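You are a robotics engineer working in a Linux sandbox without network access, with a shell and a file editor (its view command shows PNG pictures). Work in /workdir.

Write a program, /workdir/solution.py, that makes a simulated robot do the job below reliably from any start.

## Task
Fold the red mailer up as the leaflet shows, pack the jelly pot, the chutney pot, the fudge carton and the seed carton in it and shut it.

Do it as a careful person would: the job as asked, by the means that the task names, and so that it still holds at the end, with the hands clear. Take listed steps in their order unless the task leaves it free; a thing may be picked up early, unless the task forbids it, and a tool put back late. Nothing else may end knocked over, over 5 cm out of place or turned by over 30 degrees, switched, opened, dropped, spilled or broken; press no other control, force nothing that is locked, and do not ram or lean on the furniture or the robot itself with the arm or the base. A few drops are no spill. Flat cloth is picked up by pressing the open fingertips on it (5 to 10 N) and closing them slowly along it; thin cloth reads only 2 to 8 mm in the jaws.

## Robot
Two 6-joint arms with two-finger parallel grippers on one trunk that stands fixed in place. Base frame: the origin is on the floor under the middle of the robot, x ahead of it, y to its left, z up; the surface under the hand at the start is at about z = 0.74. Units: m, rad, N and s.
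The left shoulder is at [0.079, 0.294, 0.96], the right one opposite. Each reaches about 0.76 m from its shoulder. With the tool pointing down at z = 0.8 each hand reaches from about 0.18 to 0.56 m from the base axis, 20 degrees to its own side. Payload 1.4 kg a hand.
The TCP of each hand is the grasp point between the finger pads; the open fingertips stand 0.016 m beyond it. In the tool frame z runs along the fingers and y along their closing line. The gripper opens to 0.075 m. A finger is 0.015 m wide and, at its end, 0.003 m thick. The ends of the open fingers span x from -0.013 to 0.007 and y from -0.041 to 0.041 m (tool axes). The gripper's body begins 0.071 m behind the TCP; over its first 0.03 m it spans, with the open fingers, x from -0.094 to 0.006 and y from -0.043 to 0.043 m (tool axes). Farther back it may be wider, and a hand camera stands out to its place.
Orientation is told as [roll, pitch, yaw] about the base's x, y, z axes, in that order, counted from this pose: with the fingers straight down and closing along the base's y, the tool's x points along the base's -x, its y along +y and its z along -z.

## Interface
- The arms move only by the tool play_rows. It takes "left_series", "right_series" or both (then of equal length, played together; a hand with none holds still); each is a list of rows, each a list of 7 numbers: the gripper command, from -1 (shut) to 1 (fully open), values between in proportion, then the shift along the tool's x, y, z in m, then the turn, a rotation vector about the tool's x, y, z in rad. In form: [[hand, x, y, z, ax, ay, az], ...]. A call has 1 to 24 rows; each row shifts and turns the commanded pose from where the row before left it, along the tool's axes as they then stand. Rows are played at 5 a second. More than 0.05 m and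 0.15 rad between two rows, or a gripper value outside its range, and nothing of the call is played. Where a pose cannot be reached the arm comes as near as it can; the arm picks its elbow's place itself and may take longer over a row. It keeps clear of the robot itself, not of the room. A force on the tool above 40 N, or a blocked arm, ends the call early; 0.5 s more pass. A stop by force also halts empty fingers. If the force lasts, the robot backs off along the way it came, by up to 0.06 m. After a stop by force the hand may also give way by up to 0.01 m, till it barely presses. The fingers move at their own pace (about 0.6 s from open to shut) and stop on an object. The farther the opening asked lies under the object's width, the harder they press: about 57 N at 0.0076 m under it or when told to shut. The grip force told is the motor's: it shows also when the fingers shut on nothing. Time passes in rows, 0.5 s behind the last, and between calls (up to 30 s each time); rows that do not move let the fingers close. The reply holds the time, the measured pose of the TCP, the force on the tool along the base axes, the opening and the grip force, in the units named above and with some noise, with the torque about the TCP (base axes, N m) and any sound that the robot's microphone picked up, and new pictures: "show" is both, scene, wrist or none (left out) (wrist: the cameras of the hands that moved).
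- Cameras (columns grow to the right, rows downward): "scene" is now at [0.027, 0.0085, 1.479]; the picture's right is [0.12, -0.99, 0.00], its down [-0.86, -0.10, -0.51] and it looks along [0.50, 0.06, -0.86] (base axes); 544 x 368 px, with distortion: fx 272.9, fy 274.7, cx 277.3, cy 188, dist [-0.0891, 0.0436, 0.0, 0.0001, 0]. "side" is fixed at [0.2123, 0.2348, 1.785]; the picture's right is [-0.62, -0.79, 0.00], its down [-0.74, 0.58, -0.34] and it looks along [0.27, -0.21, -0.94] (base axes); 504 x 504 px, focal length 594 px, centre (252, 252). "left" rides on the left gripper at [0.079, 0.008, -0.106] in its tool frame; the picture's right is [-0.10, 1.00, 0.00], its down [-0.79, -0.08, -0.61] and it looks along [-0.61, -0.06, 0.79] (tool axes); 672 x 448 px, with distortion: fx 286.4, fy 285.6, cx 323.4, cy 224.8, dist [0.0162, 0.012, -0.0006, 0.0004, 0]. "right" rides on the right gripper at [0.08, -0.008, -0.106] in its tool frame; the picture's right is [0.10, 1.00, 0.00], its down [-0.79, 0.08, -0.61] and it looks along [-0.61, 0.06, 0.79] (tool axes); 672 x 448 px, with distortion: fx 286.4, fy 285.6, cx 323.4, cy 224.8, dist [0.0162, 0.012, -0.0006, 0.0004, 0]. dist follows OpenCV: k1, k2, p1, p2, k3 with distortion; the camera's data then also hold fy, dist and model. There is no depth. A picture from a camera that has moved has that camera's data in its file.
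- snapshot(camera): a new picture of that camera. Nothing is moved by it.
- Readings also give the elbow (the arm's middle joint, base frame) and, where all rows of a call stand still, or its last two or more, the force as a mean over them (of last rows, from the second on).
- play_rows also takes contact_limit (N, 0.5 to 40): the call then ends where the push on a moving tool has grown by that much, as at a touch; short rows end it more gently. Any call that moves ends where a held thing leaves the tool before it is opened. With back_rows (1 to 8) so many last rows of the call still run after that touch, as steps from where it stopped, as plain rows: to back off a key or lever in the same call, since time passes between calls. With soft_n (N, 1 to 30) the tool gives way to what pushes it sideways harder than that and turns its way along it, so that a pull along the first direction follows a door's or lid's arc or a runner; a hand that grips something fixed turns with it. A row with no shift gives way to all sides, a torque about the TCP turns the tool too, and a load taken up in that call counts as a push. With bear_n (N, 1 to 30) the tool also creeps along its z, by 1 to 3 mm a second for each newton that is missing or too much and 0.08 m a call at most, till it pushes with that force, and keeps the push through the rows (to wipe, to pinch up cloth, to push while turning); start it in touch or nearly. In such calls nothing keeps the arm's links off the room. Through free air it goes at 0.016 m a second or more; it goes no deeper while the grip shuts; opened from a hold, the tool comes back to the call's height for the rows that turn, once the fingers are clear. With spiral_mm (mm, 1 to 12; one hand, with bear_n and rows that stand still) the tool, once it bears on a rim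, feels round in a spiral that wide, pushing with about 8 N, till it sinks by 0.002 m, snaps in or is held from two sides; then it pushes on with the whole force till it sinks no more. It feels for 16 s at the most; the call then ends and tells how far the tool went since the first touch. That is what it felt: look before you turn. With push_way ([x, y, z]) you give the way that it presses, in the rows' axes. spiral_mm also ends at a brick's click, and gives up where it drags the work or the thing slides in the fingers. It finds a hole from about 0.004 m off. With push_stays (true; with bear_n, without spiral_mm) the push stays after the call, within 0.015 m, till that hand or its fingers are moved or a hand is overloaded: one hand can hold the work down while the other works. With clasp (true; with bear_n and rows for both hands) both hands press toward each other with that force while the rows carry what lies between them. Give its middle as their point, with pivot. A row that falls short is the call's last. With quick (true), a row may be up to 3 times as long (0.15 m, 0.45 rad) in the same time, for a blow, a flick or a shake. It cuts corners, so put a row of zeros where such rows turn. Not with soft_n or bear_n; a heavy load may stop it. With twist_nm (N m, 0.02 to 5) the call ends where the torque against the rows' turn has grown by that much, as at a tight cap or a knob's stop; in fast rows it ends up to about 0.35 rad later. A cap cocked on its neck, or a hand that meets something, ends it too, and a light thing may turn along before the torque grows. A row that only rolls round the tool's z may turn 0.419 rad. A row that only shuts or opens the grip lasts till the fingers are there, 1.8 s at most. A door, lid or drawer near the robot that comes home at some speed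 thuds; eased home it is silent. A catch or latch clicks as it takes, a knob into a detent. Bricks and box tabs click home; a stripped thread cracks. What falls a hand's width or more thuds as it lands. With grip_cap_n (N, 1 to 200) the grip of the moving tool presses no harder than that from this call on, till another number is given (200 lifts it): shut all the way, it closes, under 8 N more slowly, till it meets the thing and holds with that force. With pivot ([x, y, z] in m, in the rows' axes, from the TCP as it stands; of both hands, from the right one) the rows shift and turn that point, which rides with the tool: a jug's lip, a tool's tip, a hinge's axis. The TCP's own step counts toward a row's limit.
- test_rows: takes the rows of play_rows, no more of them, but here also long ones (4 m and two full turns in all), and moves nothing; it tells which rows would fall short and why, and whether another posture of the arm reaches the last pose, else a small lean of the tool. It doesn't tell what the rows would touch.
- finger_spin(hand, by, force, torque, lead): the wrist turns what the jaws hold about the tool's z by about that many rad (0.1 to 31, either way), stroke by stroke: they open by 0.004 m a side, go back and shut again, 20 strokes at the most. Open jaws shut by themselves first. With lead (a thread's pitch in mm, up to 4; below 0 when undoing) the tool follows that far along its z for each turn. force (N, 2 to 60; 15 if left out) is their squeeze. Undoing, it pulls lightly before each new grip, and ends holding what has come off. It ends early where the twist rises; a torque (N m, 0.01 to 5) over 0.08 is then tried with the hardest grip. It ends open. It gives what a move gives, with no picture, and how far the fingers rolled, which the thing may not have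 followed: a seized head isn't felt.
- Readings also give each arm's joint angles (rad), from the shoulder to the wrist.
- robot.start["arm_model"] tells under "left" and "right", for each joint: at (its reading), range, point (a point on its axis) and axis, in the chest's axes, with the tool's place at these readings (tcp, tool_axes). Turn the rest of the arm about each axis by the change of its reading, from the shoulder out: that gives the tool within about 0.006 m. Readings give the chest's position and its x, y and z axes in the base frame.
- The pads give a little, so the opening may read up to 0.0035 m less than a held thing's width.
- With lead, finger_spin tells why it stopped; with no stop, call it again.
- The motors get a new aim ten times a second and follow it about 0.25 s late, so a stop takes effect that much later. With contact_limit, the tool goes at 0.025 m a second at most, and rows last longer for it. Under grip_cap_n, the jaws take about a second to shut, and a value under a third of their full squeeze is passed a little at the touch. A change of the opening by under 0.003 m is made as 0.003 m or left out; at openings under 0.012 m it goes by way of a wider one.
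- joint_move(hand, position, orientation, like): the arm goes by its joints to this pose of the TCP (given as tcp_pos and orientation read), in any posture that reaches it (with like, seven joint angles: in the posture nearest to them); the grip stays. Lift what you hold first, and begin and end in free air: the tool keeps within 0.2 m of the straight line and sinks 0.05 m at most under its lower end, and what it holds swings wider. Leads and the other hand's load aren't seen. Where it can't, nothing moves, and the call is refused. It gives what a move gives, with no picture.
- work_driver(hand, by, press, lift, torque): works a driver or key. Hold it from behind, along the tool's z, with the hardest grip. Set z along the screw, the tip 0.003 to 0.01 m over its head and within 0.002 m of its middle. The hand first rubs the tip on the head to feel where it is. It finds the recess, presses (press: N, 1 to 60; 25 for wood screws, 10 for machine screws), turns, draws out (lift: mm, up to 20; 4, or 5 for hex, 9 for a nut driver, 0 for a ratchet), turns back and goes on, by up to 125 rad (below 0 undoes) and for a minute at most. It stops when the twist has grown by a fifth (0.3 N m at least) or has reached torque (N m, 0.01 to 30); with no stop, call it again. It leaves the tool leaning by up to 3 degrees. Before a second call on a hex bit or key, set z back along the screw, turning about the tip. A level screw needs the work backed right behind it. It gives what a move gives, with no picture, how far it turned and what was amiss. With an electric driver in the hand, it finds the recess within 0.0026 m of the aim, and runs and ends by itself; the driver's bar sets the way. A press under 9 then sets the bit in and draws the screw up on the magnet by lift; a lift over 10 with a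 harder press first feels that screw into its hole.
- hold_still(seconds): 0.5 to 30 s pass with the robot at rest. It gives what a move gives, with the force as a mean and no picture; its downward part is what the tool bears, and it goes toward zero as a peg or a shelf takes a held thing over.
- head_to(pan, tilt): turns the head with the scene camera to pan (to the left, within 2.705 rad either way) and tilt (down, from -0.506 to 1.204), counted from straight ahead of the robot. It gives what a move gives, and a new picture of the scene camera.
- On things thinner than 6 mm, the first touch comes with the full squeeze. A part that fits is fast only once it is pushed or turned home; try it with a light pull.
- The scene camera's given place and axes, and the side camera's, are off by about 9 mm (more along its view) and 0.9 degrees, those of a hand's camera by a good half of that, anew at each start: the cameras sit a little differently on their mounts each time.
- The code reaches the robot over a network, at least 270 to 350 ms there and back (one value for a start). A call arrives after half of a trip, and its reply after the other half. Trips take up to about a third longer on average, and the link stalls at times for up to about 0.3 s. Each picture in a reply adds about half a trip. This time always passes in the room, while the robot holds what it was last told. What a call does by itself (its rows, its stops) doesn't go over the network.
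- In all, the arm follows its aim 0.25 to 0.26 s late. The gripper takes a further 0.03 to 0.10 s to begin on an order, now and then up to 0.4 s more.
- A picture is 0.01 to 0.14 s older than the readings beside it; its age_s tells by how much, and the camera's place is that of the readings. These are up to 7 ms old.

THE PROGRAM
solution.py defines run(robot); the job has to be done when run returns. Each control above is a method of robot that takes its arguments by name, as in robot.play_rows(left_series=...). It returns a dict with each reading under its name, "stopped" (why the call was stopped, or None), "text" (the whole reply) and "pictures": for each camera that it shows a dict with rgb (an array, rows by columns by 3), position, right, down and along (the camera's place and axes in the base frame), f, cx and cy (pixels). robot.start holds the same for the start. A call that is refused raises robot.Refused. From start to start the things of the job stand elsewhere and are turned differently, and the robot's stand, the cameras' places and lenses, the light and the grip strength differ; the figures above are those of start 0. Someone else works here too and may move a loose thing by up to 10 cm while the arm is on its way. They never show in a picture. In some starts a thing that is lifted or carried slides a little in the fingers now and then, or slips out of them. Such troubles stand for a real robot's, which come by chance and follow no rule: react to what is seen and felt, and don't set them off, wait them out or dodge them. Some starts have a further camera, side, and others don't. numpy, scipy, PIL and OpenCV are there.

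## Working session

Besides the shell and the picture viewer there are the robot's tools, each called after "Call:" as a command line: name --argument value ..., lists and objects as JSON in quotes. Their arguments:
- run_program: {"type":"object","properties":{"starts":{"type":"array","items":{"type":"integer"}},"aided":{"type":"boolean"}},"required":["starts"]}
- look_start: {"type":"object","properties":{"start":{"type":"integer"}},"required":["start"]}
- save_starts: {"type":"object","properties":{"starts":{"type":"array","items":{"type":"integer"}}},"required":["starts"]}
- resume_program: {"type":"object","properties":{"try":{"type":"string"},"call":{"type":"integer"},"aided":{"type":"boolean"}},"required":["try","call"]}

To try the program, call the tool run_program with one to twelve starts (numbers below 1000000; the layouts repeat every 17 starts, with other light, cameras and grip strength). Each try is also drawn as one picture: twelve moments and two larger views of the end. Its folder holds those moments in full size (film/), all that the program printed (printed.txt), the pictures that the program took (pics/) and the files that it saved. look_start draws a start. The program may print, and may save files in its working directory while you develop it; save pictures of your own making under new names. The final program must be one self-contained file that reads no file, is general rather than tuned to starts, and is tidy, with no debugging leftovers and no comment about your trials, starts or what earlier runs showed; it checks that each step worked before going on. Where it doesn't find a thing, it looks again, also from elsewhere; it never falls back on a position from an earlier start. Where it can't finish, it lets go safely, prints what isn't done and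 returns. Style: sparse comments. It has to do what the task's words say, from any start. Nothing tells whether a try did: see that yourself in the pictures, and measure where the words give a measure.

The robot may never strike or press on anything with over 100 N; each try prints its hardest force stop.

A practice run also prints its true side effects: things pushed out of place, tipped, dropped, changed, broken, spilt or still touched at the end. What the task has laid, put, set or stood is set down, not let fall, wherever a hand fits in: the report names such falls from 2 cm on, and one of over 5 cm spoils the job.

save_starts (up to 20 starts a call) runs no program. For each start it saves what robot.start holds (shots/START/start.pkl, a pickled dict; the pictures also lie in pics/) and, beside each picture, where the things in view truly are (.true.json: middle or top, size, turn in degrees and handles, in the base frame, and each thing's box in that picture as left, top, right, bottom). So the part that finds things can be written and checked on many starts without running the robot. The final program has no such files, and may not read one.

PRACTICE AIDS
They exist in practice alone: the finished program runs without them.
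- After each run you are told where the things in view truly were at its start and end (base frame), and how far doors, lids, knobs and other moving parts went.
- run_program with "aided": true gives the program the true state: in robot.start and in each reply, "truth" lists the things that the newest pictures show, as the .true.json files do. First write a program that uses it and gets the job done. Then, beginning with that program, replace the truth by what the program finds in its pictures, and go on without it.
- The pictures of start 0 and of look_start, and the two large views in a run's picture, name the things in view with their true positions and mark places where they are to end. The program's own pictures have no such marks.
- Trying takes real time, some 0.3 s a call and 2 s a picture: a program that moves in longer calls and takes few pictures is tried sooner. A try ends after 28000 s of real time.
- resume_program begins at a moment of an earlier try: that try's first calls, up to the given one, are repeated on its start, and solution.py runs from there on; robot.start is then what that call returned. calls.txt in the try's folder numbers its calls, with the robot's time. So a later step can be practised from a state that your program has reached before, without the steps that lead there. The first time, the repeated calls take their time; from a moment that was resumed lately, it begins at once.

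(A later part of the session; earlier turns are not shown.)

```bash
cd /workdir && cat src/job.py src/fold.py src/main.py
```

```text
OTHER = {'left': 'right', 'right': 'left'}
# The fingertips' x, y toward the hand's side and height; where the fingers come from (0: that side, 90: the robot),
# their tilt, and where the camera points.
ASIDE = (.24, .54, .22, 150, 12, 150)
SURVEY = ((.33, .17, .19, 0, 0, 90), (.42, .2, .17, 20, 15, 0), (.4, .2, .1, 0, 40, 0), (.42, -.02, .11, 10, 45, 0),
          (.38, 0, .1, 20, 15, 10), (.36, .15, .12, 45, 30, 45), (.43, -.03, .12, 70, 35, 70), (.41, .03, .1, 90, 28, 90),
          (.38, .13, .11, 90, 25, 90), (.37, .16, .09, 0, 45, 90), (.44, .14, .1, 10, 25, 60), (.27, .2, .1, 10, 10, 10))


def leaning(out, tilt):
    """The direction of fingers that come from the side `out`, tilted from the vertical."""
    return -out * sd(tilt) - UP * cd(tilt)


def stance(hand, x, y, z, source, tilt, camera):
    out, camera = [vec(-sd(a), SIDE[hand] * cd(a), 0) for a in (source, camera)]
    return tool(vec(x, SIDE[hand] * y, TABLE + z), leaning(out, tilt), camera)


class Job:
    def __init__(self, robot):
        self.robot, self.arms = robot, Arms(robot)
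        self.box, self.table, self.goods, self.packed, self.holds = None, None, {}, {}, {}
        self.known = {'base': 0.}

    def view(self, camera):
        return View(camera, self.robot.snapshot(camera=camera)['pictures'][camera], self.arms)

    def wait(self, seconds):
        self.arms.note(self.robot.hold_still(seconds=seconds))

    def pose(self, tip, along, camera, at=TIP):
        """A hand pose given in the mailer's frame."""
        m = self.box
        return tool(m.world(tip), m.R @ np.asarray(along, float), m.R @ np.asarray(camera, float), at)

    def space(self, hand, gap=None, without=(), load=()):
        a, other = self.arms, OTHER[hand]
        things = {name: good_solid(name, *place) for name, place in self.goods.items()}
        things.update(panel_solids(self.box) if self.box else {})
        solids = [TOP, TRUNK, *NEIGHBOURS] + [solid for name, solid in things.items() if name not in without]
        solids += [leaflet_solid(self.table.foot)] if self.table else []
        solids += arm_solids(other, a.joints(other), a.opening(other)) if other not in without else []
        return Space(hand, a.opening(hand) if gap is None else gap, solids, load)

    def travel(self, hand, pose, **known):
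        """Takes the hand to a pose round all that stands in the way. Its fingers close first, or open last."""
        self.let_go(hand)
        a, carrying = self.arms, 'load' in known
        gap = min(a.gap[hand], pose[2]) if len(pose) > 2 else a.gap[hand]
        corners = self.space(hand, None if carrying else gap, **known).route(a.joints(hand), ik(hand, *pose[:2])[0])
        if corners is None:
            raise Mishap(f'the {hand} hand finds no free way')
        way = [(*p, gap) for p in [a.aim[hand]] * int(gap < a.gap[hand] - .02) + a.swing(hand, *corners)]
        a.move(hand, *way, *[pose] * (3 if len(pose) > 2 and pose[2] > gap + .003 else 1), carrying=carrying)

    def let_go(self, hand, by=.065):
        """Takes a hand off the part of the mailer that it holds, if any."""
        a, part = self.arms, self.holds.pop(hand, None)
        p, R = a.pose(hand)
        if part == 'base':
            a.move(hand, a.raised(hand, .004), a.raised(hand, by), step=.02)
        elif part:
            a.move(hand, (p, R), *[(p, R, .032)] * 2)
            a.move(hand, (p - R[:, 2] * by, R), step=.02, grip_cap_n=200)

    def withdraw(self):
        """Takes the hands back the way they came, a holding hand last, and aside."""
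        a = self.arms
        for hand in sorted(SIDE, key=self.holds.__contains__):
            with suppress(Mishap):
                if hand in self.holds:
                    self.let_go(hand)
                else:
                    a.move(hand, a.raised(hand, .004), *a.trail[hand][::-1], step=.02)
                a.move(hand, *[a.raised(hand, .01)] * 2, grip_cap_n=200)
                a.align(hand)
        with suppress(Mishap):
            self.aside()

    def until(self, done, act, failure, *guesses, tries=3):
        """Repeats a step till it is seen to be done. Guesses: the hinge angles that it should leave, or else might."""
        for left in range(tries, -1, -1):
            try:
                if done():
                    return
                if left:
                    act()
                    if guesses:
                        self.look(*guesses)
            except Mishap as mishap:
                print(f'Trying again: {mishap}')
                print('   at', ' '.join(f'{f.name}:{f.lineno}' for f in __import__('traceback').extract_tb(mishap.__traceback__)[1:]))  #D
                self.withdraw()
                self.look(*guesses, {})
        raise Trouble(failure)

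    def views(self):
        near = [hand for hand in SIDE if np.linalg.norm(self.arms.point(hand) - self.box.o) < .4]
        return [self.view(camera) for camera in ['scene'] + near]

    def look(self, *guesses):
        """Follows the mailer in new pictures. A half raised lid may tip it backward."""
        m = Mailer(self.box.o, self.box.yaw, {**self.box.ang, **self.known})
        guesses = [{name: a for name, a in g.items() if name not in self.known} for g in guesses or [{}]]
        if not self.holds:
            guesses += [{**g, 'base': 32} for g in guesses if 20 < g.get('back', m.ang['back']) < 42]
        self.box = track(m, self.views(), guesses, self.known)

    def approach(self, hand, pose):
        """Travels to pose(), which goes by the mailer, and makes sure that the mailer has not been moved meanwhile."""
        for _ in range(3):
            before = self.box
            self.travel(hand, pose())
            self.look()
            if np.linalg.norm(self.box.o - before.o) < .012:
                return
            self.aside(hand)
            self.look()
            if np.linalg.norm(self.box.o - before.o) < .008:
                return self.travel(hand, pose())
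        raise Mishap('the mailer does not stay in its place')

    def look_at_blank(self):
        views = self.views()
        for guess in (self.box, find_blank(views[0]) or self.box):
            m = fit(guess, views[:1], dict(x=.04, y=.04, yaw=15), (30, 16, 8, 4))
            m = fit(m, views, dict(x=.01, y=.01, yaw=3))
            print('blank', m.share)  #D
            if m.share > .4:
                self.box = m
                return
        self.aside()
        view = self.overview()
        self.box = fit(self.box, [view], dict(x=.02, y=.02, yaw=4))

    def aside(self, *hands):
        left = list(hands or SIDE)
        for hand in left * 3:
            if hand in left:
                try:
                    self.travel(hand, stance(hand, *ASIDE))
                    left.remove(hand)
                except Mishap:
                    print('no way aside', hand)  #D
                    with suppress(Mishap):
                        self.arms.move(hand, self.arms.raised(hand, .04), step=.015)
        if left:
            raise Mishap(f'the {left[0]} hand cannot get out of the way')

    def overview(self):
        """Finds the flat blank and the table with the head's camera."""
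        for pan, tilt in ((0, 1.), (.3, 1.1), (-.3, .85)):
            self.robot.head_to(pan=pan, tilt=tilt)
            view = self.view('scene')
            blank = find_blank(view)
            if blank:
                self.box, self.table = blank, Table(view)
                return view
        raise Trouble('the flat mailer is not to be seen')

    def calibrate(self):
        """Finds the errors of arms and cameras from many views of the flat blank."""
        self.aside()
        for _ in range(3):
            views, before = [self.overview()], self.box
            for hand in SIDE:
                for place in SURVEY:
                    pose = (*stance(hand, *place), OPEN)
                    if self.space(hand, OPEN).room(pose) > .005:
                        self.travel(hand, pose)
                        views.append(self.view(hand))
                self.aside(hand)
            views.append(self.overview())
            if np.linalg.norm(self.box.o - before.o) > .012 or abs(wrap(self.box.yaw - before.yaw, 180)) > 5:
                continue
            tips = {hand: fingertips([v for v in views if v.name == hand]) for hand in SIDE}
            tips = {hand: px for hand, px in tips.items() if px is not None}
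            self.box = fit(self.box, views, dict(x=.03, y=.03, yaw=4), (48, 32, 20, 12, 6, 3), tips)
            for hand in SIDE:
                self.arms.anew(hand)
            if self.box.share > .45:
                self.table = Table(views[-1])
                return
        raise Trouble('the cameras do not agree on where the mailer is')


def behind(out, hinge, r, angle, off=0.):
    """A point at r from a hinge of the base, off behind a wall that stands at this angle."""
    return out * (hinge + r * cd(angle) + off * sd(angle)) + UP * (CARD / 2 + r * sd(angle) - off * cd(angle))


class Folding(Dragging):
    """Raises the front and back walls while the blank lies crosswise."""

    def crosswise(self):
        """The hand at the front wall, the hand at the lid, and the way to the robot in the mailer's frame."""
        return ('right', 'left', -U) if cd(self.box.yaw) > 0 else ('left', 'right', U)

    def pad(self, out, side, tip, tilt, gap=.07, forward=0, finger=1):
        """The open hand with its outer (1) or inner (-1) fingertip at tip."""
        along = leaning(out, tilt) * cd(forward) - side * sd(forward)
        return (*self.pose(tip + finger * (UP * sd(tilt) - out * cd(tilt)) * gap / 2, along, side), gap)

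    def pushing(self, hand, pose, tip, force):
        """The command for a pose in which the hand pushes at tip with that force, both in the mailer's frame."""
        return (*loaded(hand, *pose[:2], self.box.world(tip), self.box.R @ force), *pose[2:])

    def finger(self, hand, tip, along, camera, force=0 * U):
        return self.pushing(hand, (*self.pose(tip, along, camera), 0), tip, force)

    def press(self, hand, tip, along, camera, force=17, high=.04):
        """Holds the mailer down with a shut hand."""
        a = self.arms
        self.approach(hand, lambda: self.finger(hand, tip + UP * high, along, camera))
        a.move(hand, self.pose(tip + UP * (high - .025), along, camera))
        a.settle(hand)
        self.holds[hand] = 'base'
        a.move(hand, self.pose(tip, along, camera), self.finger(hand, tip, along, camera, -UP * force), step=.01)
        say(self, 'press', [hand])  #D

    def on_panel(self, name, point, **angles):
        """Where a point of the flat blank is with hinges at these angles, and its panel's turn."""
        R, shift = frames({**self.box.ang, **self.known, **angles})[name]
        return R @ np.asarray(point, float) + shift, R

    def at_flap(self, hand, name, at, angle, along, camera):
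        """The shut hand behind the point `at` of a flap that stands at this angle."""
        return self.finger(hand, self.on_panel(name, (*at, -.0035), **{name: angle})[0], along, camera)

    def push_flap(self, hand, name, at, force, stages, harder=0.):
        """Folds a flap through stages (angle, fingers, camera) with about that force, and that much harder at the end.
        It pushes more where the hand falls behind. Returns how hard the flap pushed back at each angle."""
        a, m, extra, felt = self.arms, self.box, np.zeros(3), {}
        for k, (angle, *turn) in enumerate(stages + stages[-1:] * (2 if harder else 1)):
            tip, R = self.on_panel(name, (*at, -.0035), **{name: angle})
            bent = np.clip((angle - m.ang[name]) / (12 + max(0, m.ang[name]) / 2), 0, 1)
            a.move(hand, self.finger(hand, tip, *turn, R[:, 2] * (force * bent + harder * (k >= len(stages))) + extra), step=.012)
            say(self, f'{name} {angle:.0f} {np.round(tip * 1e3)}', [hand])  #D
            extra += .8 * a.lacking(hand, m.world(tip)) @ m.R * (bent > 0)
            extra *= min(1, (force + 1.5) / (np.linalg.norm(extra) + 1e-9))
            felt[angle] = a.push(hand) @ m.R @ R[:, 2]
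        return felt

    def bend(self, hand, name, at, force, stages, seconds, harder=0.):
        """Overfolds a flap, lets the crease take a set, and backs off as the flap springs back."""
        felt = self.push_flap(hand, name, at, force, stages, harder)
        self.wait(seconds)
        say(self, 'held', [hand])  #D
        self.arms.move(hand, *[self.at_flap(hand, name, at, *stage) for stage in stages[::-1] if stage[0] > stages[-1][0] / 2 - 22], step=.02)
        return felt

    def fold(self, name, least, act, expected):
        self.until(lambda: self.box.ang[name] > least, act, f'the fold "{name}" does not stay', expected)

    def prise(self):
        """Lifts the lid by friction on its far edge till its creases keep it off the table. True if it held."""
        a, (_, hand, near) = self.arms, self.crosswise()

        def at(beyond, angle, up, along=0., down=0.):
            tip = behind(V, .059, .2255 + beyond, angle, CARD / 2) + UP * up
            return self.pushing(hand, self.pad(V, near, tip, 11 - 1.2 * angle), tip, -along * (V * cd(angle) + UP * sd(angle)) - down * UP)

        self.travel(hand, at(.012, 0, .04))
        a.move(hand, at(.012, 0, .012))
        a.settle(hand)
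        a.move(hand, *[at(.012, 0, 0, down=3)] * 2, step=.006)
        floor = self.box.local(a.point(hand))[2] - .035 * sd(11)
        a.move(hand, at(-.012, 0, floor, down=3.2), at(-.005, 0, floor, along=6, down=3.2), step=.006)
        say(self, 'push', [hand])  #D
        a.move(hand, *[at(-.005, x, 0, along=6) for x in np.linspace(0, 32, 9)], step=.012)
        say(self, 'up', [hand])  #D
        self.wait(3)
        held = a.push(hand) @ self.box.R @ V < -2.5
        a.move(hand, at(.025, 32, 0), step=.02)
        self.look(dict(lid=6 if held else 1))
        say(self, 'prised', [hand])  #D
        return held

    def raise_lid(self):
        a, (f, b, near) = self.arms, self.crosswise()
        self.press(f, vec(0, -.025, CARD), leaning(-V, 47), near)
        self.look()
        if not any(self.prise() for _ in range(4)):
            raise Mishap('the lid does not come off the table')
        self.travel(b, self.pad(V, near, V * .31 + UP * .04, 48))
        a.move(b, self.pad(V, near, V * .303 + UP * .012, 48))
        a.settle(b)
        a.move(b, *[self.pad(V, near, vec(0, v, .004), 48) for v in (.303, .25)], step=.008)
        say(self, 'under', [b])  #D
        arc = [self.pad(V, near, behind(V, .059, .19, x, .003), min(48, 98 - .8 * x)) for x in range(10, 91, 10)]
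        a.move(b, *arc, step=.025)
        self.wait(4)
        say(self, 'raised', [b])  #D
        a.move(b, *arc[:3:-1], self.pad(V, near, behind(V, .059, .26, 45), 45), step=.025)
        self.let_go(f, .03)

    def see_saw(self):
        """Tips the blank by its lid to get a finger under the front wall."""
        a, (f, b, near) = self.arms, self.crosswise()

        def on_lid(angle):
            return self.finger(b, behind(V, .059, .15, angle, -.005), leaning(V, 25) - .2 * near, near)

        def low(v, z):
            return self.finger(f, near * .022 + vec(0, v, z), leaning(-V, 55), near)

        self.travel(f, low(-.15, .03))
        a.move(f, low(-.15, .012))
        self.travel(b, on_lid(self.box.ang['back'] + 40))
        a.move(b, *[on_lid(x) for x in (60, 45, 30, 15)], step=.015)
        say(self, 'tipped')  #D
        a.move(f, low(-.085, .008), step=.015)
        a.move(b, *[on_lid(x) for x in (30, 50, 75)], step=.015)
        self.look(dict(front=28))

    def front_wall(self):
        a, (f, b, near) = self.arms, self.crosswise()
        turn, u = (leaning(-V, 55), near), .022 * near[0]
        if self.box.ang['front'] < 30:
            self.see_saw()
        else:
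            self.travel(f, self.at_flap(f, 'front', (u, -.14), 20, *turn))
        self.press(b, vec(u, .005, CARD), leaning(V, 25) - .15 * near, near, 15, .06)
        self.look(dict(front=max(30, self.box.ang['front'])))
        if self.box.ang['front'] < 12:
            raise Mishap('the finger is not under the front wall')
        a.move(f, self.at_flap(f, 'front', (u, -.104), 18, *turn), step=.012)
        self.bend(f, 'front', (u, -.104), 5.3, [(x, *turn) for x in (35, 52, 69, 86, 103, 121, 138, 152)], 15, harder=4)
        a.move(f, self.at_flap(f, 'front', (u, -.15), 40, *turn))
        self.let_go(b, .09)

    def behind_lid(self, *angles):
        return [(x, leaning(V, np.clip(125 - .8 * x, 15, 55)), self.crosswise()[2]) for x in angles]

    def under_lid(self, r, angle):
        return self.at_flap(self.crosswise()[1], 'back', (0, .059 + r), *self.behind_lid(angle)[0])

    def raise_back_wall(self):
        a, (f, b, near) = self.arms, self.crosswise()
        self.travel(b, self.under_lid(.265, 9))
        a.move(b, self.under_lid(.26, 5.5), step=.01)
        a.settle(b)
        a.move(b, *[self.under_lid(*x) for x in ((.255, 4), (.245, 3.7), (.23, 4), (.2, 5), (.2, 20), (.2, 38))], step=.02)
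        self.look()
        self.press(f, vec(0, .01, CARD), leaning(-V, 25) - .15 * near, near, 14, .06)
        self.look()
        a.move(b, *[self.under_lid(*x) for x in ((.2, 43), (.2, 58), (.195, 72), (.14, 72), (.1, 70))], step=.02)
        say(self, 'under', [b])  #D
        self.bend(b, 'back', (0, .149), 2.4, self.behind_lid(78, 92, 104), 3)
        a.move(b, self.under_lid(.1, 55), self.under_lid(.11, 35), step=.02)
        self.let_go(f, .08)

    def back_wall(self):
        """Overfolds the back wall, with the other hand as a stop at the front."""
        a, (f, b, near) = self.arms, self.crosswise()

        def block(v, z, force=0):
            return self.finger(f, near * .022 + vec(0, v, z), leaning(-V, 55), near, -UP * force)

        self.travel(b, self.under_lid(.11, 35))
        self.approach(f, lambda: block(-.095, .02))
        a.move(f, block(-.066, .01))
        a.settle(f)
        a.move(f, block(-.066, .002), block(-.066, .002, 6), step=.008)
        say(self, 'block')  #D
        self.bend(b, 'back', (0, .117), 3.8, self.behind_lid(55, 72, 89, 106, 126, 148), 15)
        a.play({b: [self.under_lid(.11, 50)], f: [block(-.07, .012), block(-.12, .04)]})

    def end_walls(self):
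        self.fold('back', 26, self.raise_lid, dict(back=33, lid=10))
        self.fold('front', 80, self.front_wall, dict(front=87, fearL=-14, fearR=-14))
        self.fold('back', 43, self.raise_back_wall, dict(back=50))
        self.fold('back', 77, self.back_wall, dict(back=83, lid=8))


def run(robot):
    job = Closing(robot)
    steps = [('find the mailer', job.calibrate), ('move the goods out of the way', job.make_room),
             ('bring the blank into place', job.drag), ('raise the front and back walls', job.end_walls),
             ('turn the ears in', job.ears), ('fold the side walls', job.side_walls), ('pack the goods', job.pack_all),
             ('fold the wings and the tuck flap', job.fold_lid_flaps), ('shut the lid', job.shut_lid)]
    for k, (_, step) in enumerate(steps):
        try:
            step()
        except Exception as trouble:
            with suppress(Exception):
                job.withdraw()
            print(f'Stopped: {trouble}. Not done: ' + '; '.join(what for what, _ in steps[k:]) + '.')
            return
    print('The mailer is folded, packed and shut.')
```

```bash
cd /workdir && cat src/motion.py src/debug.py; cat tmp/lroll.sh
```

```text
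TIP = vec(0, 0, .016)
OPEN = .075
PLAY = np.radians([.18, .04, .03, .03, .05, .07])
LEAD = np.radians([.17, .6, .4, .28, .37, .3]) + PLAY


def sd(deg):
    return np.sin(np.radians(deg))


def cd(deg):
    return np.cos(np.radians(deg))


def tool(tip, along, camera, at=TIP):
    """The TCP pose that puts the hand's point `at` on tip, with the fingers along and the camera toward camera."""
    z = unit(along)
    x = unit(camera - z * (z @ camera))
    R = np.c_[x, np.cross(z, x), z]
    return tip - R @ at, R


class Trouble(Exception):
    """The job cannot go on."""


class Mishap(Trouble):
    """A step went wrong and may be tried again."""


class Arms:
    """Plays ways, lists of (position, axes) or (position, axes, opening), leading each joint by its friction."""

    def __init__(self, robot):
        self.robot, self.now, self.clicks = robot, robot.start, 0
        self.aim, self.sent, self.lead, self.trail = {}, {}, {}, {hand: [] for hand in SIDE}
        for hand in SIDE:
            self.anew(hand)
        self.gap = {h: min(OPEN, self.opening(h)) for h in SIDE}

    def anew(self, hand):
        self.lead[hand] = np.zeros(6)
        self.aim[hand], self.sent[hand] = self.pose(hand), self.reading(hand)

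    def note(self, reply):
        self.now = reply
        self.clicks += str(reply.get('heard')).count('click')

    def reading(self, hand):
        return (np.array(self.now[hand + '_tcp_pos'], float),
                Rot.from_euler('xyz', self.now[hand + '_orientation']).as_matrix() @ R0)

    def joints(self, hand):
        return ik(hand, *self.reading(hand), off=AS_TOLD)[0] - PLAY * self.lead[hand] / LEAD

    def pose(self, hand):
        return fk(hand, self.joints(hand))

    def point(self, hand, at=TIP):
        p, R = self.pose(hand)
        return p + R @ at

    def opening(self, hand):
        return self.now[hand + '_finger_gap']

    def _steps(self, ways, step, turn):
        at = {h: (*self.aim[h], self.gap[h]) for h in ways}
        out = {h: [] for h in ways}
        for k in range(max(len(w) for w in ways.values())):
            to = {h: (*w[min(k, len(w) - 1)], at[h][2])[:3] for h, w in ways.items()}
            spin = {h: logr(at[h][1].T @ to[h][1]) for h in ways}
            low = any((p + R @ TIP)[2] < TABLE + .035 for p, R, _ in to.values())
            most = min(step, .017) if low else step
            n = max(max(np.linalg.norm(to[h][0] - at[h][0]) / most, np.linalg.norm(spin[h]) / turn) for h in ways)
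            n = max(1, int(np.ceil(n - 1e-6)))
            for h in ways:
                (p, R, _), (p1, R1, gap) = at[h], to[h]
                a, b = p + R @ TIP, p1 + R1 @ TIP
                for f in np.arange(1, n + 1) / n:
                    Rf = R @ rotv(spin[h] * f)
                    out[h].append((a + (b - a) * f - Rf @ TIP, Rf, gap))
            at = to
        return out

    def _row(self, hand, p, R, gap):
        q = ik(hand, p, R)[0]
        self.lead[hand] = np.clip(self.lead[hand] + np.clip(2 * (q - ik(hand, *self.aim[hand])[0]), -LEAD, LEAD), -LEAD, LEAD)
        (p0, A), (p1, B) = self.sent[hand], fk(hand, q + self.lead[hand], off=AS_TOLD)
        shift, spin = [v * min(1, most / (np.linalg.norm(v) + 1e-9)) for v, most in ((A.T @ (p1 - p0), .049), (logr(A.T @ B), .148))]
        self.aim[hand], self.gap[hand], self.sent[hand] = (p, R), gap, (p0 + A @ shift, A @ rotv(spin))
        return [float(a) for a in (np.clip(2 * gap / OPEN - 1, -1, 1), *shift, *spin)]

    def play(self, ways, step=.033, turn=.125, carrying=False, **options):
        steps, k = self._steps(ways, step, turn), 0
        while k < len(next(iter(steps.values()))):
            series = {h + '_series': [self._row(h, *r) for r in rows[k:k + 24]] for h, rows in steps.items()}
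            self.note(self.robot.play_rows(**series, **options))
            k += 24
            why = self.now['stopped'] or 'out of reach' * ('out of reach' in self.now['text'])
            if why:
                for h in SIDE:
                    if h in ways or f'({h} hand)' in why:
                        self.anew(h)
                emptied = re.search(r'in row (\d+)[^:]*: the held thing left', why)
                if carrying or not emptied:
                    raise Mishap(why.split(';')[0])
                k += int(emptied[1]) - 25
        for h in ways:
            self.trail[h].append((*self.pose(h), self.gap[h]))

    def align(self, hand):
        """Takes the place where the hand hangs in free air for the one that it was sent to."""
        self.aim[hand], self.sent[hand] = self.pose(hand), fk(hand, self.joints(hand) + self.lead[hand], off=AS_TOLD)

    def settle(self, hand, within=.002, **options):
        """Makes up, in free air, for what the hand stands off its aim."""
        for _ in range(2):
            p, R = self.aim[hand]
            if np.linalg.norm(p + R @ TIP - self.point(hand)) > within:
                self.align(hand)
                self.move(hand, (p, R), (p, R), **options)

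    def move(self, hand, *way, **options):
        self.play({hand: list(way)}, **options)

    def swing(self, hand, *corners):
        """A way through sets of joint angles, along which the joints turn evenly."""
        q0, way, self.trail[hand] = ik(hand, *self.aim[hand])[0], [], []
        for q1 in corners:
            Q = np.linspace(q0, q1, 9)
            p, R = fk(hand, Q)
            steps = np.linalg.norm(np.diff(p, axis=0), axis=1) / .031, [np.linalg.norm(logr(A.T @ B)) / .12 for A, B in zip(R, R[1:])]
            way += list(zip(*fk(hand, np.linspace(q0, q1, int(8 * np.max(steps)) + 2)[1:]))) + [fk(hand, q1)]
            q0 = q1
        return way

    def raised(self, hand, by):
        p, R = self.pose(hand)
        return p + UP * by, R

    def lacking(self, hand, tip):
        """The force that would bring the fingertips from where they are to tip."""
        J = jacobian(hand, self.joints(hand), self.point(hand))[:3]
        return np.linalg.solve(J / KP @ J.T + np.eye(3) / 1500, tip - self.point(hand))

    def push(self, hand):
        """The force that the fingertips put on things, from how far the joints lag."""
        q = self.joints(hand)
        trust = 1 / vec(.45, 1.2, .6, .07, .07, .05)
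        J = jacobian(hand, q, self.point(hand))[:3].T * trust[:, None]
        return np.linalg.lstsq(J, KP * (ik(hand, *self.sent[hand], off=AS_TOLD)[0] - self.lead[hand] - q) * trust, rcond=None)[0]


import time, pickle, os, traceback, glob
np.set_printoptions(precision=3, suppress=True, linewidth=200)
STD = ('t:', 'left_', 'right_', 'chest', 'head', 'left joints', 'right joints', 'stops so far')
TRUE_NAME = {'front': 'front wall', 'back': 'back wall', 'lid': 'lid', 'tuck': 'tuck flap'}
for _n, _s in (('R', 'right'), ('L', 'left')):
    for _a, _b in (('fear', 'front ear'), ('bear', 'back ear'), ('outer', 'outer wall'), ('top', 'wall top'), ('inner', 'inner wall'), ('wing', 'lid wing')):
        TRUE_NAME[_a + _n] = _s + ' ' + _b
_print, AGAIN, SPY = print, [], []


def print(*a, show=False):
    """Details go to log.txt; only headlines to the reply."""
    with open('log.txt', 'a') as f: _print(*a, file=f)
    if show: _print(*a)
    if str(a[0]).startswith('Trying'): AGAIN.append(SPY[0].n)


def _plain(v):
    if isinstance(v, (Mailer, Table)): return (type(v).__name__, v.__dict__)
    return v


class Spy:
    """Wraps the robot: logs replies and keeps the truth."""
    def __init__(s, robot):
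        s._r = robot; s.start = robot.start; s.Refused = robot.Refused; s.T = {}; s.n = 0; s.t = 0; s.job = None; s.told = {}; s.gauge = (np.eye(3), np.zeros(3), 0); s.fresh = set(); s.wrong = []
        s.note(robot.start, 'start'); SPY.append(s)
    def note(s, r, name):
        for t in r.get('truth') or []: s.T[t['name']] = t; s.fresh.add(t['name'])
        s.t = r.get('t', s.t)
        r = dict(r); r['text'] = r.get('text', '')[:400] if r.get('stopped') else ''; r.pop('arm_model', None)
        with open('log.pkl', 'ab') as f: pickle.dump(dict(n=s.n, call=name, r=r), f)
        if s.job: s.keep()
    def keep(s, **more):
        a = s.job.arms; keep = {k: _plain(v) for k, v in s.job.__dict__.items() if k not in ('robot', 'arms')}
        d = dict(t=s.t, n=s.n, arms=(a.aim, a.sent, a.lead, a.gap), trail=a.trail, clicks=a.clicks, T=s.T, job=keep, off=OFF, gauge=s.gauge, **more)
        with open('state.pkl', 'ab') as f: pickle.dump(d, f)
        if 'mark' in more:
            with open(f"mark_{s.t:.1f}.pkl", 'wb') as f: pickle.dump({**d, 'tcp': [a.now[h + '_tcp_pos'] for h in SIDE]}, f)
    def __getattr__(s, name):
        f = getattr(s._r, name)
        def g(**kw):
            r = f(**kw); s.n += 1; s.note(r, name)
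            if name in ('play_rows', 'hold_still'):
                extra = [l[:150] for l in r['text'].split('\n') if l and not l.startswith(STD)]
                if extra: print(f'  >>#{s.n}', extra)
            return r
        return g
    def ang(s):
        return {k: s.T['red mailer ' + v]['now'] for k, v in TRUE_NAME.items() if 'red mailer ' + v in s.T}
    def true(s, p): return s.gauge[0] @ np.asarray(p, float) + s.gauge[1]
    def mailer(s):
        t = s.T['red mailer']; yaw = t['yaw'] + s.gauge[2]; tilt = t['tilt'] if t['tilt'] > 6 else 0
        o = s.true(vec(*t['centre'][:2], TABLE)) - rz(yaw) @ V * .059 * (1 - cd(tilt))
        return Mailer(o, yaw, {**s.ang(), 'base': tilt})
    def set_gauge(s, m):
        if 'red mailer' in s.T:
            t = s.T['red mailer']; d = wrap(m.yaw - t['yaw'], 180); s.gauge = (rz(d), m.o - rz(d) @ vec(*t['centre'][:2], TABLE), d)
    def angles(s):
        new = {k: a for k, a in s.ang().items() if abs(a - s.told.get(k, 0)) > 1.4}; s.told.update(new)
        return ' '.join(f"{k}={a:.0f}" for k, a in new.items())


def say(job, tag='', hands=SIDE, at=TIP, show=False):
    s, a, m = job.robot, job.arms, job.box
    o = f'#{s.n} {tag} '
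    for h in hands:
        o += f"{h[0]}{np.round(m.local(a.point(h, at)) * 1e3).astype(int)} F{np.round(m.R.T @ a.push(h), 1)} g{a.opening(h) * 1e3:.0f} "
    if 'red mailer' in s.T:
        t = s.T['red mailer']
        o += f"| M{np.round(m.local(s.true(t['centre'])) * 1e3).astype(int)} y{wrap(t['yaw'] + s.gauge[2] - m.yaw, 180):.0f} t{t['tilt']} | {s.angles()}"
    print(o, show=show)


def begin(cls, robot):
    """When resumed: takes up the state that the earlier try had at that moment."""
    j = cls(Spy(robot)); j.robot.job = j; t = robot.start['t']
    if t > .3:
        names = [f for dt in (0, .1, -.1) for pat in ('marks/*', 'runs/*/mark') for f in sorted(glob.glob(f'/workdir/{pat}_{t + dt:.1f}.pkl'))[::-1]]
        ds = [pickle.load(open(f, 'rb')) for f in names]
        d = next(d for d in ds if np.abs(np.array(d['tcp']) - [robot.start[h + '_tcp_pos'] for h in SIDE]).max() < .002)
        j.arms.trail, j.arms.clicks = d['trail'], d['clicks']
        j.arms.aim, j.arms.sent, j.arms.lead, j.arms.gap = d['arms']; j.robot.T = {**d['T'], **j.robot.T}; j.robot.gauge = d['gauge']; j.robot.n = d['n']; j.resumed = d['mark']
        for c in OFF: OFF[c][:] = d['off'][c]
        for k, v in d['job'].items():
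            if isinstance(v, tuple) and v and isinstance(v[0], str) and v[0] in ('Mailer', 'Table'):
                o = object.__new__(globals()[v[0]]); o.__dict__.update(v[1]); v = o
            if k != 'resumed': setattr(j, k, v)
        if d.get('synthetic'):
            j.arms = Arms(j.robot); j.box = j.robot.mailer()
        j.robot.angles()
    return j


def stages(j, steps, upto=None):
    """Runs (name, function) steps, from the resumed one on; marks a moment to resume at before each."""
    names = [n for n, _ in steps]; t0 = time.time(); heads = []
    try:
        for name, f in steps[names.index(j.resumed) if getattr(j, 'resumed', None) else 0:]:
            j.wait(.5); j.robot.keep(mark=name); heads.append(f'{name}@{j.robot.n}'); print('==', heads[-1])
            f()
            if name == upto: break
    except Exception as e:
        print(traceback.format_exc()); heads.append(f'FAILED #{j.robot.n} {e!r}')
    print(' '.join(heads), f'| again {AGAIN} wrong {j.robot.wrong} t {j.robot.t:.0f} real {time.time() - t0:.0f}', ' '.join(f'{k}={a:.0f}' for k, a in j.robot.ang().items() if abs(a) > 2), show=True)


class Truthful:
    """Runs the tracker, logs its errors and, with FALLBACK, replaces what is badly wrong by the truth."""
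    def look(s, *guesses):
        prior = s.box; r = s.robot; r.fresh = set(); t0 = time.process_time()
        super().look(*guesses)
        free, *others = guesses or [{}]
        if 'red mailer' not in r.T:
            r.keep(look=free, others=others, truth=_plain(s.box), prior=_plain(prior), fresh=set())
            print(f"  look#{r.n} share {s.box.share:.2f}", s.box.o[:2], f'{s.box.yaw:.1f}', ' '.join(f'{k}={a:.0f}' for k, a in s.box.ang.items() if abs(a - prior.ang[k]) > 3)); return
        T, m = r.mailer(), s.box
        fresh = {k for k, v in TRUE_NAME.items() if 'red mailer ' + v in r.fresh} | {'base'}
        r.keep(look=free, others=others, truth=_plain(T), prior=_plain(prior), fresh=fresh)
        d, y = T.local(m.o) * 1e3, wrap(m.yaw - T.yaw, 180)
        bad = {k: m.ang[k] - T.ang[k] for k in fresh if abs(m.ang[k] - T.ang[k]) > 6}
        wrong = [k for k, e in bad.items() if abs(e) > 16 and k[:3] not in ('top', 'inn')]; lost = np.abs(d).max() > 7 or abs(y) > 4
        print(f"  look#{r.n} d[{d[0]:.0f} {d[1]:.0f}] y{y:.1f} sh{m.share:.2f} {time.process_time() - t0:.0f}s", ' '.join(f'{k}={T.ang[k]:.0f}{e:+.0f}' for k, e in bad.items()), 'WRONG' * bool(wrong or lost))
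        if wrong or lost:
            r.wrong.append(r.n)
            if FALLBACK: s.box = Mailer(*((T.o, T.yaw) if lost else (m.o, m.yaw)), {**m.ang, **{k: T.ang[k] for k in (fresh if lost else bad)}})
FALLBACK = True
for d in runs/$1_*; do a=$(grep -m1 "upright l" $d/log.txt | cut -d' ' -f3- | cut -c1-100| tr -s ' '); b=$(grep -m1 "rolled l" $d/log.txt | cut -d' ' -f3- | cut -c1-130| tr -s ' '); echo "${d:5:3} ${d:14} $(echo $a | cut -d'|' -f1) >> $(echo $b | cut -d'|' -f1,2) $(echo $b | grep -o 'bearR=[0-9]*') $(echo $b | grep -o 'topL.*')"; done
```

```bash
cd /workdir && bash tmp/lroll.sh 073; bash tmp/lroll.sh 072; ./lg 073_start231 sideL sideR | cut -c1-220
```

```text
073 231 l[-122 0 88] F[ 1.2 0.4 -0.8] g40  >> l[-97 2 35] F[-1.2 -1.7 1. ] g41 | M[ 13 -11 1] y8 t0  bearR=100 topL=98 innerL=62 wingL=9
073 232 l[-125 1 89] F[ 2.4 0.6 -1.5] g39  >> l[-88 -1 33] F[-1. -1. -1.6] g40 | M[0 1 1] y0 t0   topL=99 innerL=35
073 233 l[-122 3 90] F[ 1.8 0.7 -1.3] g40  >> l[-87 -2 33] F[-1.4 -1.3 -0.7] g40 | M[ 2 -1 1] y1 t0   topL=99 innerL=35
073 234 l[-124 2 88] F[ 1.2 0.1 -0.3] g40  >> l[-103 8 39] F[ 0.5 -2.3 -1.3] g40 | M[ 7 -12 2] y7 t0  bearR=87 topL=91 innerL=70 wingL=10
073 235 l[-122 11 88] F[-0. -0.5 0.8] g40  >> l[-87 -1 32] F[-0.8 -1. -2.1] g40 | M[ 1 -2 1] y1 t0   topL=99 innerL=36
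073 236 l[-123 10 91] F[ 0.9 0.1 -0.2] g40  >> l[-86 -1 34] F[-0.6 -0.2 -3.7] g40 | M[1 1 1] y1 t0   topL=99 innerL=34
073 237 l[-122 4 89] F[ 0.4 -0.1 -0.2] g40  >> l[-86 -2 33] F[-1.2 -0.8 -1.8] g40 | M[1 1 1] y1 t0   topL=99 innerL=35
073 238 l[-122 2 90] F[ 2.4 1.1 -1.7] g40  >> l[-100 2 35] F[-0.2 -1.5 0.2] g41 | M[ 10 -12 1] y7 t0  bearR=99 topL=86 innerL=79 wingL=3
073 239 l[-120 2 87] F[ 2.4 0.9 -0.7] g40  >> l[-102 8 35] F[ 0.4 -3.6 1.9] g41 | M[ 3 -1 2] y2 t0   topL=91 innerL=69 wingL=9
073 240 l[-123 6 87] F[ 0.1 -0.3 0.7] g40  >> l[-99 10 39] F[ 0.4 -1.3 -3.2] g41 | M[10 -9 2] y5 t0  bearR=89 topL=79 innerL=77 wingL=10
073 241 l[-123 -1 89] F[ 0.4 -0.5 0.1] g40  >> l[-87 -2 33] F[-1.4 -1.4 -0.6] g40 | M[-1 -1 1] y1 t0   topL=99 innerL=33
073 242 l[-125 2 89] F[ 2.8 1.7 -1.9] g40  >> l[-98 18 45] F[ 0.7 -0.2 -5. ] g39 | M[ 10 -10 1] y6 t0  bearR=84 topL=61 innerL=89 wingL=25
072 210 l[-128 9 91] F[ 3.8 1.5 -2.9] g40  >> l[-92 1 34] F[-0.9 -1.6 -0.8] g40 | M[ 0 -1 1] y0 t0   topL=99 innerL=37
072 216 l[-123 5 92] F[ 2.1 0.3 -1.2] g40  >> l[-89 1 35] F[-0.7 -1.1 -2.2] g40 | M[-1 -5 2] y0 t0   topL=99 innerL=33
072 218 l[-121 -2 87] F[-0.5 -1.2 0.4] g40  >> l[-86 -4 32] F[-1.5 -1.5 -0.1] g38 | M[2 0 1] y1 t0   topL=99 innerL=35
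072 224 l[-128 4 89] F[ 3.4 0.9 -3.2] g40  >> l[-90 -1 31] F[-1.5 -2.4 1.5] g40 | M[ 1 -2 1] y1 t0   topL=99 innerL=40
072 225 l[-127 8 91] F[ 4.6 1.9 -3.9] g40  >> l[-90 1 34] F[-1.5 -1.5 -0.3] g40 | M[ 1 -1 1] y0 t0   topL=99 innerL=35
072 226 l[-124 3 90] F[ 3.3 1.2 -2.4] g40  >> l[-90 -4 29] F[-1.3 -1.7 0.8] g40 | M[-1 0 1] y1 t0   topL=98 innerL=44
072 227 l[-125 0 88] F[ 2.3 0.9 -2. ] g40  >> l[-88 -5 32] F[-1.2 -0.7 -1.3] g40 | M[0 1 1] y1 t0   topL=99 innerL=36
072 228 l[-122 5 89] F[ 0.3 -0.2 0.1] g40  >> l[-97 14 43] F[ 0.5 -2. -2.3] g41 | M[ 8 -9 2] y5 t0  bearR=96 topL=67 innerL=79 wingL=16
072 229 l[-125 1 88] F[ 2.8 0.9 -2.5] g39  >> l[-88 -1 30] F[-1.6 -1.8 0.5] g40 | M[ 2 -2 1] y1 t0   topL=98 innerL=41
072 230 l[-125 12 90] F[ 1.6 0.6 -1. ] g40  >> l[-92 -10 30] F[-0.3 0.1 -2.2] g41 | M[ 9 -10 1] y8 t0  bearR=98 topL=87 innerL=66
== sideL@407
 look#414 d[-0 1] y-0.0 sh0.71 0s 
#419 pinch r[101 31 37] F[-0 -0.7 1.3] g2 |  front=88 bearR=90 fearL=98
#420 ear held r[100 21 25] F[0.4 -0.9 -8 ] g2 |  back=88
 look#422 d[-0 -0] y-0.1 sh0.73 0s 
#426 leant l[56 137 176] F[0.3 2.2 -1.2] g0 r[100 21 25] F[0.3 -0.7 -8.4] g2 |  lid=-33 tuck=-2
 look#430 d[0 -0] y-0.3 sh0.70 0s 
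#433 tipped l[-245 -1 11] F[0.1 0.4 0.1] g0 r[105 18 31] F[-0.5 0.7 -0.1] g2 | M[4 -5 11] y-1 t4 | back=86 lid=-16 outerR=3
#435 down l[-206 -2 9] F[0.1 -0.1 0.3] g0 r[103 20 25] F[0.1 -1.1 -8.2] g2 | M[5 -2 2] | back=88 outerR=1 outerL=8 topL=4 innerL=4
 look#438 d[-1 1] y0.2 sh0.65 0s 
 look#442 d[-1 0] y-0.5 sh0.56 1s 
#442 upright l[-122 0 88] F[1.2 0.4 -0.8] g40 | M[1 0 2] y1 t0 | bearR=92 outerL=86 topL=6 innerL=6
#443 rolled l[-97 2 35] F[-1.2 -1.7 1 ] g41 | M[13 -11 1] y8 t0 | bearR=100 fearL=89 bearL=89 outerL=89 topL=98 innerL=62 wingL=9
 >>#444 ['stopped in row 4 (left hand): the held thing left the tool; the commanded pose is now the measured one']
#445 deep l[-88 15 32] F[0.4 -1.3 -4 ] g28 | M[12 1 1] y1 t0 | fearR=95 bearR=95 wingL=55
 >>#446 ['stopped in row 4 (left hand): the held thing left the tool; the commanded pose is now the measured one']
#447 deep l[-86 3 19] F[-1 -1 -3.2] g28 | M[10 5 1] y-1 t0 | fearR=93 bearR=93 innerL=64 wingL=57
#448 deep l[-85 -13 6] F[-1.7 -0.1 -4 ] g28 | M[8 5 1] y-1 t0 | topL=94 innerL=67
#449 squeeze 0.028 l[-88 -7 10] F[-0.6 1 0 ] g28 | M[5 8 2] y-3 t0 | bearR=91 topL=92 innerL=70
 >>#450 ['stopped in row 2 (left hand): the held thing left the tool; the commanded pose is now the measured one']
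#451 squeeze 0.022 l[-93 -3 12] F[-0.5 0.1 1.2] g22 | M[3 9 3] y-4 t1 | fearR=91 topL=81 innerL=86
 >>#452 ['stopped in row 2 (left hand): the held thing left the tool; the commanded pose is now the measured one']
#453 squeeze 0.016 l[-101 -5 11] F[2.2 1.3 -3.7] g12 | M[-1 12 4] y-3 t1 | bearR=89 topL=70 innerL=107
#454 squeeze 0.011 l[-102 -3 12] F[1.9 1.1 -3.2] g12 | M[-2 12 4] y-3 t2 | 
#455 squeeze 0 l[-107 -5 13] F[1.6 1.7 -4.5] g9 | M[-4 11 5] y-2 t1 | innerL=109
#456 squeeze 0 l[-103 -5 13] F[-0.2 0.8 -0.8] g8 | M[0 10 4] y-2 t1 | fearR=93 topL=73 innerL=107
 >>#457 ['heard: click, click']
#458 dragged l[-102 -5 6] F[-0.7 4.7 -16 ] g9 | M[1 9 2] y-3 t0 | topL=80 innerL=100
 look#463 d[-0 2] y-0.1 sh0.61 1s fearL=90+9 innerL=99+11 
#463 let go l[-101 -56 72] F[-0.6 -1.2 3.1] g32 | M[0 -2 2] | 
 look#467 d[0 0] y-0.0 sh0.61 0s wingL=29-29 fearL=90+7 bearL=90+6 WRONG
#471 press l[-91 -12 57] F[-0.2 -0.7 -18 ] g0 |  topL=95 innerL=86 wingL=29
#472 seated l[-91 -12 57] F[-0.2 -0.7 -17.9] g0 |  
 look#476 d[0 0] y-0.3 sh0.58 1s outerL=90+7 wingL=29-29 fearL=90+7 topL=94-8 bearL=90+6 innerL=86+8 WRONG
== sideR@477
```

```bash
cd /workdir && ./lg 073_start232 sideL sideR | cut -c1-220; cat src/model.py; ls runs/073_start231 runs/073_start231/pics | head -40
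```

```text
== sideL@423
 look#430 d[0 -1] y-0.5 sh0.71 0s 
#433 pinch r[101 31 39] F[0.1 -0.8 1.9] g2 | M[1 1 2] y-1 t0 | front=88 fearL=99
#434 ear held r[101 19 28] F[0.1 1.2 -10.9] g2 | M[1 1 1] y-1 t0 | back=89
 look#436 d[0 -1] y-0.1 sh0.70 0s 
#440 leant l[55 137 180] F[-0.5 1.2 -0.4] g0 r[100 20 28] F[0 1.3 -11.2] g2 |  lid=-33 tuck=-3
 look#444 d[0 -1] y-0.0 sh0.65 1s 
#449 tipped l[-247 0 9] F[0.9 0.2 -0.6] g0 r[107 16 35] F[-0.4 0.9 -0.7] g2 | M[4 -4 13] y0 t5 | back=87 lid=-16 outerR=3
#451 down l[-209 -1 10] F[1.2 -0 -0.1] g0 r[103 18 28] F[-0.2 1.7 -11.1] g2 | M[3 -1 2] | back=89 outerR=1 outerL=8 topL=4 innerL=4
 look#454 d[-0 0] y-0.7 sh0.61 0s 
 look#458 d[-0 -1] y-0.4 sh0.58 1s 
#458 upright l[-125 1 89] F[2.4 0.6 -1.5] g39 |  bearR=90 outerL=84 topL=7 innerL=6
#459 rolled l[-88 -1 33] F[-1 -1 -1.6] g40 |  fearL=96 bearL=91 outerL=90 topL=99 innerL=35
#460 deep l[-91 0 16] F[0 -0.7 -1.5] g28 |  fearL=93 innerL=59
#461 squeeze 0.028 l[-91 1 16] F[-0 -0.1 0.1] g28 | M[0 2 2] | 
#462 squeeze 0.022 l[-95 1 17] F[0.6 0.9 -2.2] g20 | M[0 2 1] | fearL=90 bearL=90 outerL=89 topL=82 innerL=85
#463 squeeze 0.016 l[-97 1 17] F[0.8 0.7 -2.2] g15 | M[0 2 1] | topL=72 innerL=101
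#464 squeeze 0.011 l[-98 1 18] F[0.7 0.5 -2 ] g14 | M[0 2 1] | innerL=103
#465 squeeze 0 l[-108 1 18] F[1.6 0.6 -3.5] g9 | M[-8 1 1] | fearR=97 bearR=89 innerL=109
#466 squeeze 0 l[-108 2 18] F[0.8 0.1 -1.3] g8 | M[-8 2 2] y-1 t0 | innerL=107
 >>#467 ['heard: click, click']
#468 dragged l[-109 4 10] F[-0.7 3.4 -13.7] g9 | M[-8 2 1] y-1 t0 | topL=81 innerL=99
 look#473 d[0 -0] y-0.1 sh0.61 1s fearL=90+11 topL=81-13 
#473 let go l[-103 -35 76] F[0.4 -0.2 -0.2] g32 |  
 look#477 d[0 -1] y0.4 sh0.61 0s fearL=90+8 
#481 press l[-91 -12 58] F[-0.3 -0.3 -19.2] g0 |  topL=95 innerL=86
#482 seated l[-91 -12 58] F[-0.3 -0.3 -19.1] g0 |  
 look#486 d[-0 -1] y-0.4 sh0.53 1s fearL=90+7 outerL=90+9 topL=94-8 innerL=86+8 
== sideR@487


# The mailer. Its frame: u to the right, v toward the lid, w up from the table.
CARD = .003


def _mirror(half):
    return half + [(-u, v) for u, v in reversed(half)]


def _panels():
    notch = [(10.5 * np.sin(a), -116.5 + 10.5 * np.cos(a)) for a in np.radians([15, 45, 70, 90])]
    corner = [(62 + 25 * np.cos(a), 259.5 + 25 * np.sin(a)) for a in np.radians([0, 22, 45, 68, 90])]
    ear = [(100, 62.5), (149, 62.5), (154, 66), (154, 99.5), (128.5, 113.5), (100, 115.5)]
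    out = {'base': (None, (0, 59), (-1, 0), _mirror([(103, -59), (103, 59)])),
           'front': ('base', (0, -59), (-1, 0), _mirror(notch + [(100, -116.5), (100, -59)])),
           'back': ('base', (0, 59), (1, 0), _mirror([(100, 59), (100, 117.2)])),
           'lid': ('back', (0, 117.2), (1, 0), _mirror([(92, 117.2), (92, 232)])),
           'tuck': ('lid', (0, 232), (1, 0), _mirror([(87, 232)] + corner))}
    for s, n in ((1, 'R'), (-1, 'L')):
        for name, parent, at, poly in (
                ('fear', 'front', 100, [(u, -v) for u, v in ear]),
                ('bear', 'back', 100, ear),
                ('outer', 'base', 103, [(103, -60.5), (161.2, -60.5), (161.2, 60.5), (103, 60.5)]),
                ('top', 'outer' + n, 161.2, [(161.2, -56.5), (168, -56.5), (168, 56.5), (161.2, 56.5)]),
                ('inner', 'top' + n, 168, [(168, -56), (222.5, -53.5), (222.5, 53.5), (168, 56)]),
                ('wing', 'lid', 92, [(92, 119.5), (102, 123), (112, 131), (122, 142), (133, 157), (140, 170),
                                     (140, 208), (92, 225)])):
            out[name + n] = (parent, (s * at, 0), (0, -s), [(s * u, v) for u, v in poly])
    table = {}
    for name, (parent, at, axis, poly) in out.items():
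        poly = np.array(poly, float) / 1000
        if cv2.contourArea(poly.astype(np.float32), True) < 0:
            poly = poly[::-1]
        table[name] = (parent, vec(at[0] / 1000, at[1] / 1000, CARD / 2), vec(*axis, 0), poly)
    return table


PANELS = _panels()
NAMES = list(PANELS)
SLOTS = [np.array([(s * .093, t * .019), (s * .098, t * .019), (s * .098, t * .043), (s * .093, t * .043)])
         for s in (1, -1) for t in (1, -1)]


def frames(ang):
    """Each panel's turn and shift from the flat blank, for hinge angles in degrees; the base can tip backward."""
    out = {}
    for name, (parent, at, axis, _) in PANELS.items():
        R, t = out.get(parent, (np.eye(3), np.zeros(3)))
        J = rotv(axis * np.radians(ang.get(name, 0.)))
        out[name] = (R @ J, t + R @ (at - J @ at))
    return out


def inside(poly, pts):
    a, b = poly, np.roll(poly, -1, 0)
    x, y = pts[:, :1], pts[:, 1:2]
    cross = ((a[:, 1] > y) != (b[:, 1] > y)) & (
        x < a[:, 0] + (y - a[:, 1]) * (b[:, 0] - a[:, 0]) / (b[:, 1] - a[:, 1] + 1e-12))
    return cross.sum(1) % 2 == 1


def _edges(step=.004):
    """Points on the panels' edges: panel, the panel whose hinge it is (0 at a cut), place, outward normal."""
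    rows = []
    loops = [(k, PANELS[n][3], 1) for k, n in enumerate(NAMES)]
    loops += [(0, p if cv2.contourArea(p.astype(np.float32), True) > 0 else p[::-1], -1) for p in SLOTS]
    for k, poly, sign in loops:
        for a, b in zip(poly, np.roll(poly, -1, 0)):
            size = np.linalg.norm(b - a)
            n = max(1, int(size / step))
            out = sign * vec(b[1] - a[1], a[0] - b[0]) / size
            for p in a + np.outer((np.arange(n) + .5) / n, b - a):
                across = [max(k, i) for i, name in enumerate(NAMES) if i != k and inside(PANELS[name][3], (p + .0007 * out)[None])[0]]
                if not (abs(p[0]) > .22 and .017 < abs(p[1]) < .045):
                    rows.append((k, max(across, default=0), *p, 0, *out, 0))
    rows = np.array(rows)
    return rows[:, 0].astype(int), rows[:, 1].astype(int), rows[:, 2:5], rows[:, 5:]


EDGE_PANEL, EDGE_HINGE, EDGE_AT, EDGE_OUT = _edges()


def carried_by(hinges):
    """Which panels turn with these hinges."""
    out = {}
    for name, (parent, *_) in PANELS.items():
        out[name] = name in hinges or out.get(parent, False)
    return np.array(list(out.values()))


def first_hit(F, eye, pts, own):
    """How far along the line from the eye to each point (1: at it) another panel than its own is met."""
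    hit = np.full(len(pts), np.inf)
    for k, name in enumerate(NAMES):
        R, t = F[name]
        e, P = R.T @ (eye - t), (pts - t) @ R
        f = (np.clip(e[2], .0002, CARD - .0002) - e[2]) / (P[:, 2] - e[2] + 1e-12)
        at, poly = e[:2] + f[:, None] * (P[:, :2] - e[:2]), PANELS[name][3]
        near = np.flatnonzero((f > 0) & (f < hit) & (own != k) & (at > poly.min(0)).all(1) & (at < poly.max(0)).all(1))
        if len(near):
            near = near[inside(poly, at[near])]
            hit[near] = f[near]
    return hit


class Mailer:
    def __init__(self, o, yaw, ang=None):
        self.o, self.yaw, self.ang = np.array(o, float), float(yaw), {**dict.fromkeys(NAMES, 0.), **(ang or {})}
        self.R = rz(self.yaw)

    def moved(self, x=0., y=0., yaw=0., **hinges):
        return Mailer(self.o + (x, y, 0), self.yaw + yaw, {k: a + hinges.get(k, 0.) for k, a in self.ang.items()})

    def world(self, pts):
        return self.o + np.asarray(pts, float) @ self.R.T

    def local(self, pts):
        return (np.asarray(pts, float) - self.o) @ self.R


def place(F, panel, flat):
    R, t = np.array([F[n][0] for n in NAMES]), np.array([F[n][1] for n in NAMES])
    return np.einsum('nij,nj->ni', R[panel], flat) + t[panel]
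runs/073_start231:
calls.txt
film
film.png
log.pkl
log.txt
mark_1.3.pkl
mark_1016.2.pkl
mark_113.8.pkl
mark_1245.7.pkl
mark_1400.3.pkl
mark_1473.8.pkl
mark_253.5.pkl
mark_283.4.pkl
mark_518.9.pkl
mark_780.1.pkl
mark_905.7.pkl
pics
printed.txt
solution.py
state.pkl

runs/073_start231/pics:
000_left.json
000_left.png
000_right.json
000_right.png
000_scene.json
000_scene.png
000_side.json
000_side.png
005_scene.json
005_scene.png
006_scene.json
006_scene.png
008_left.json
008_left.png
011_left.json
011_left.png
013_left.json
```

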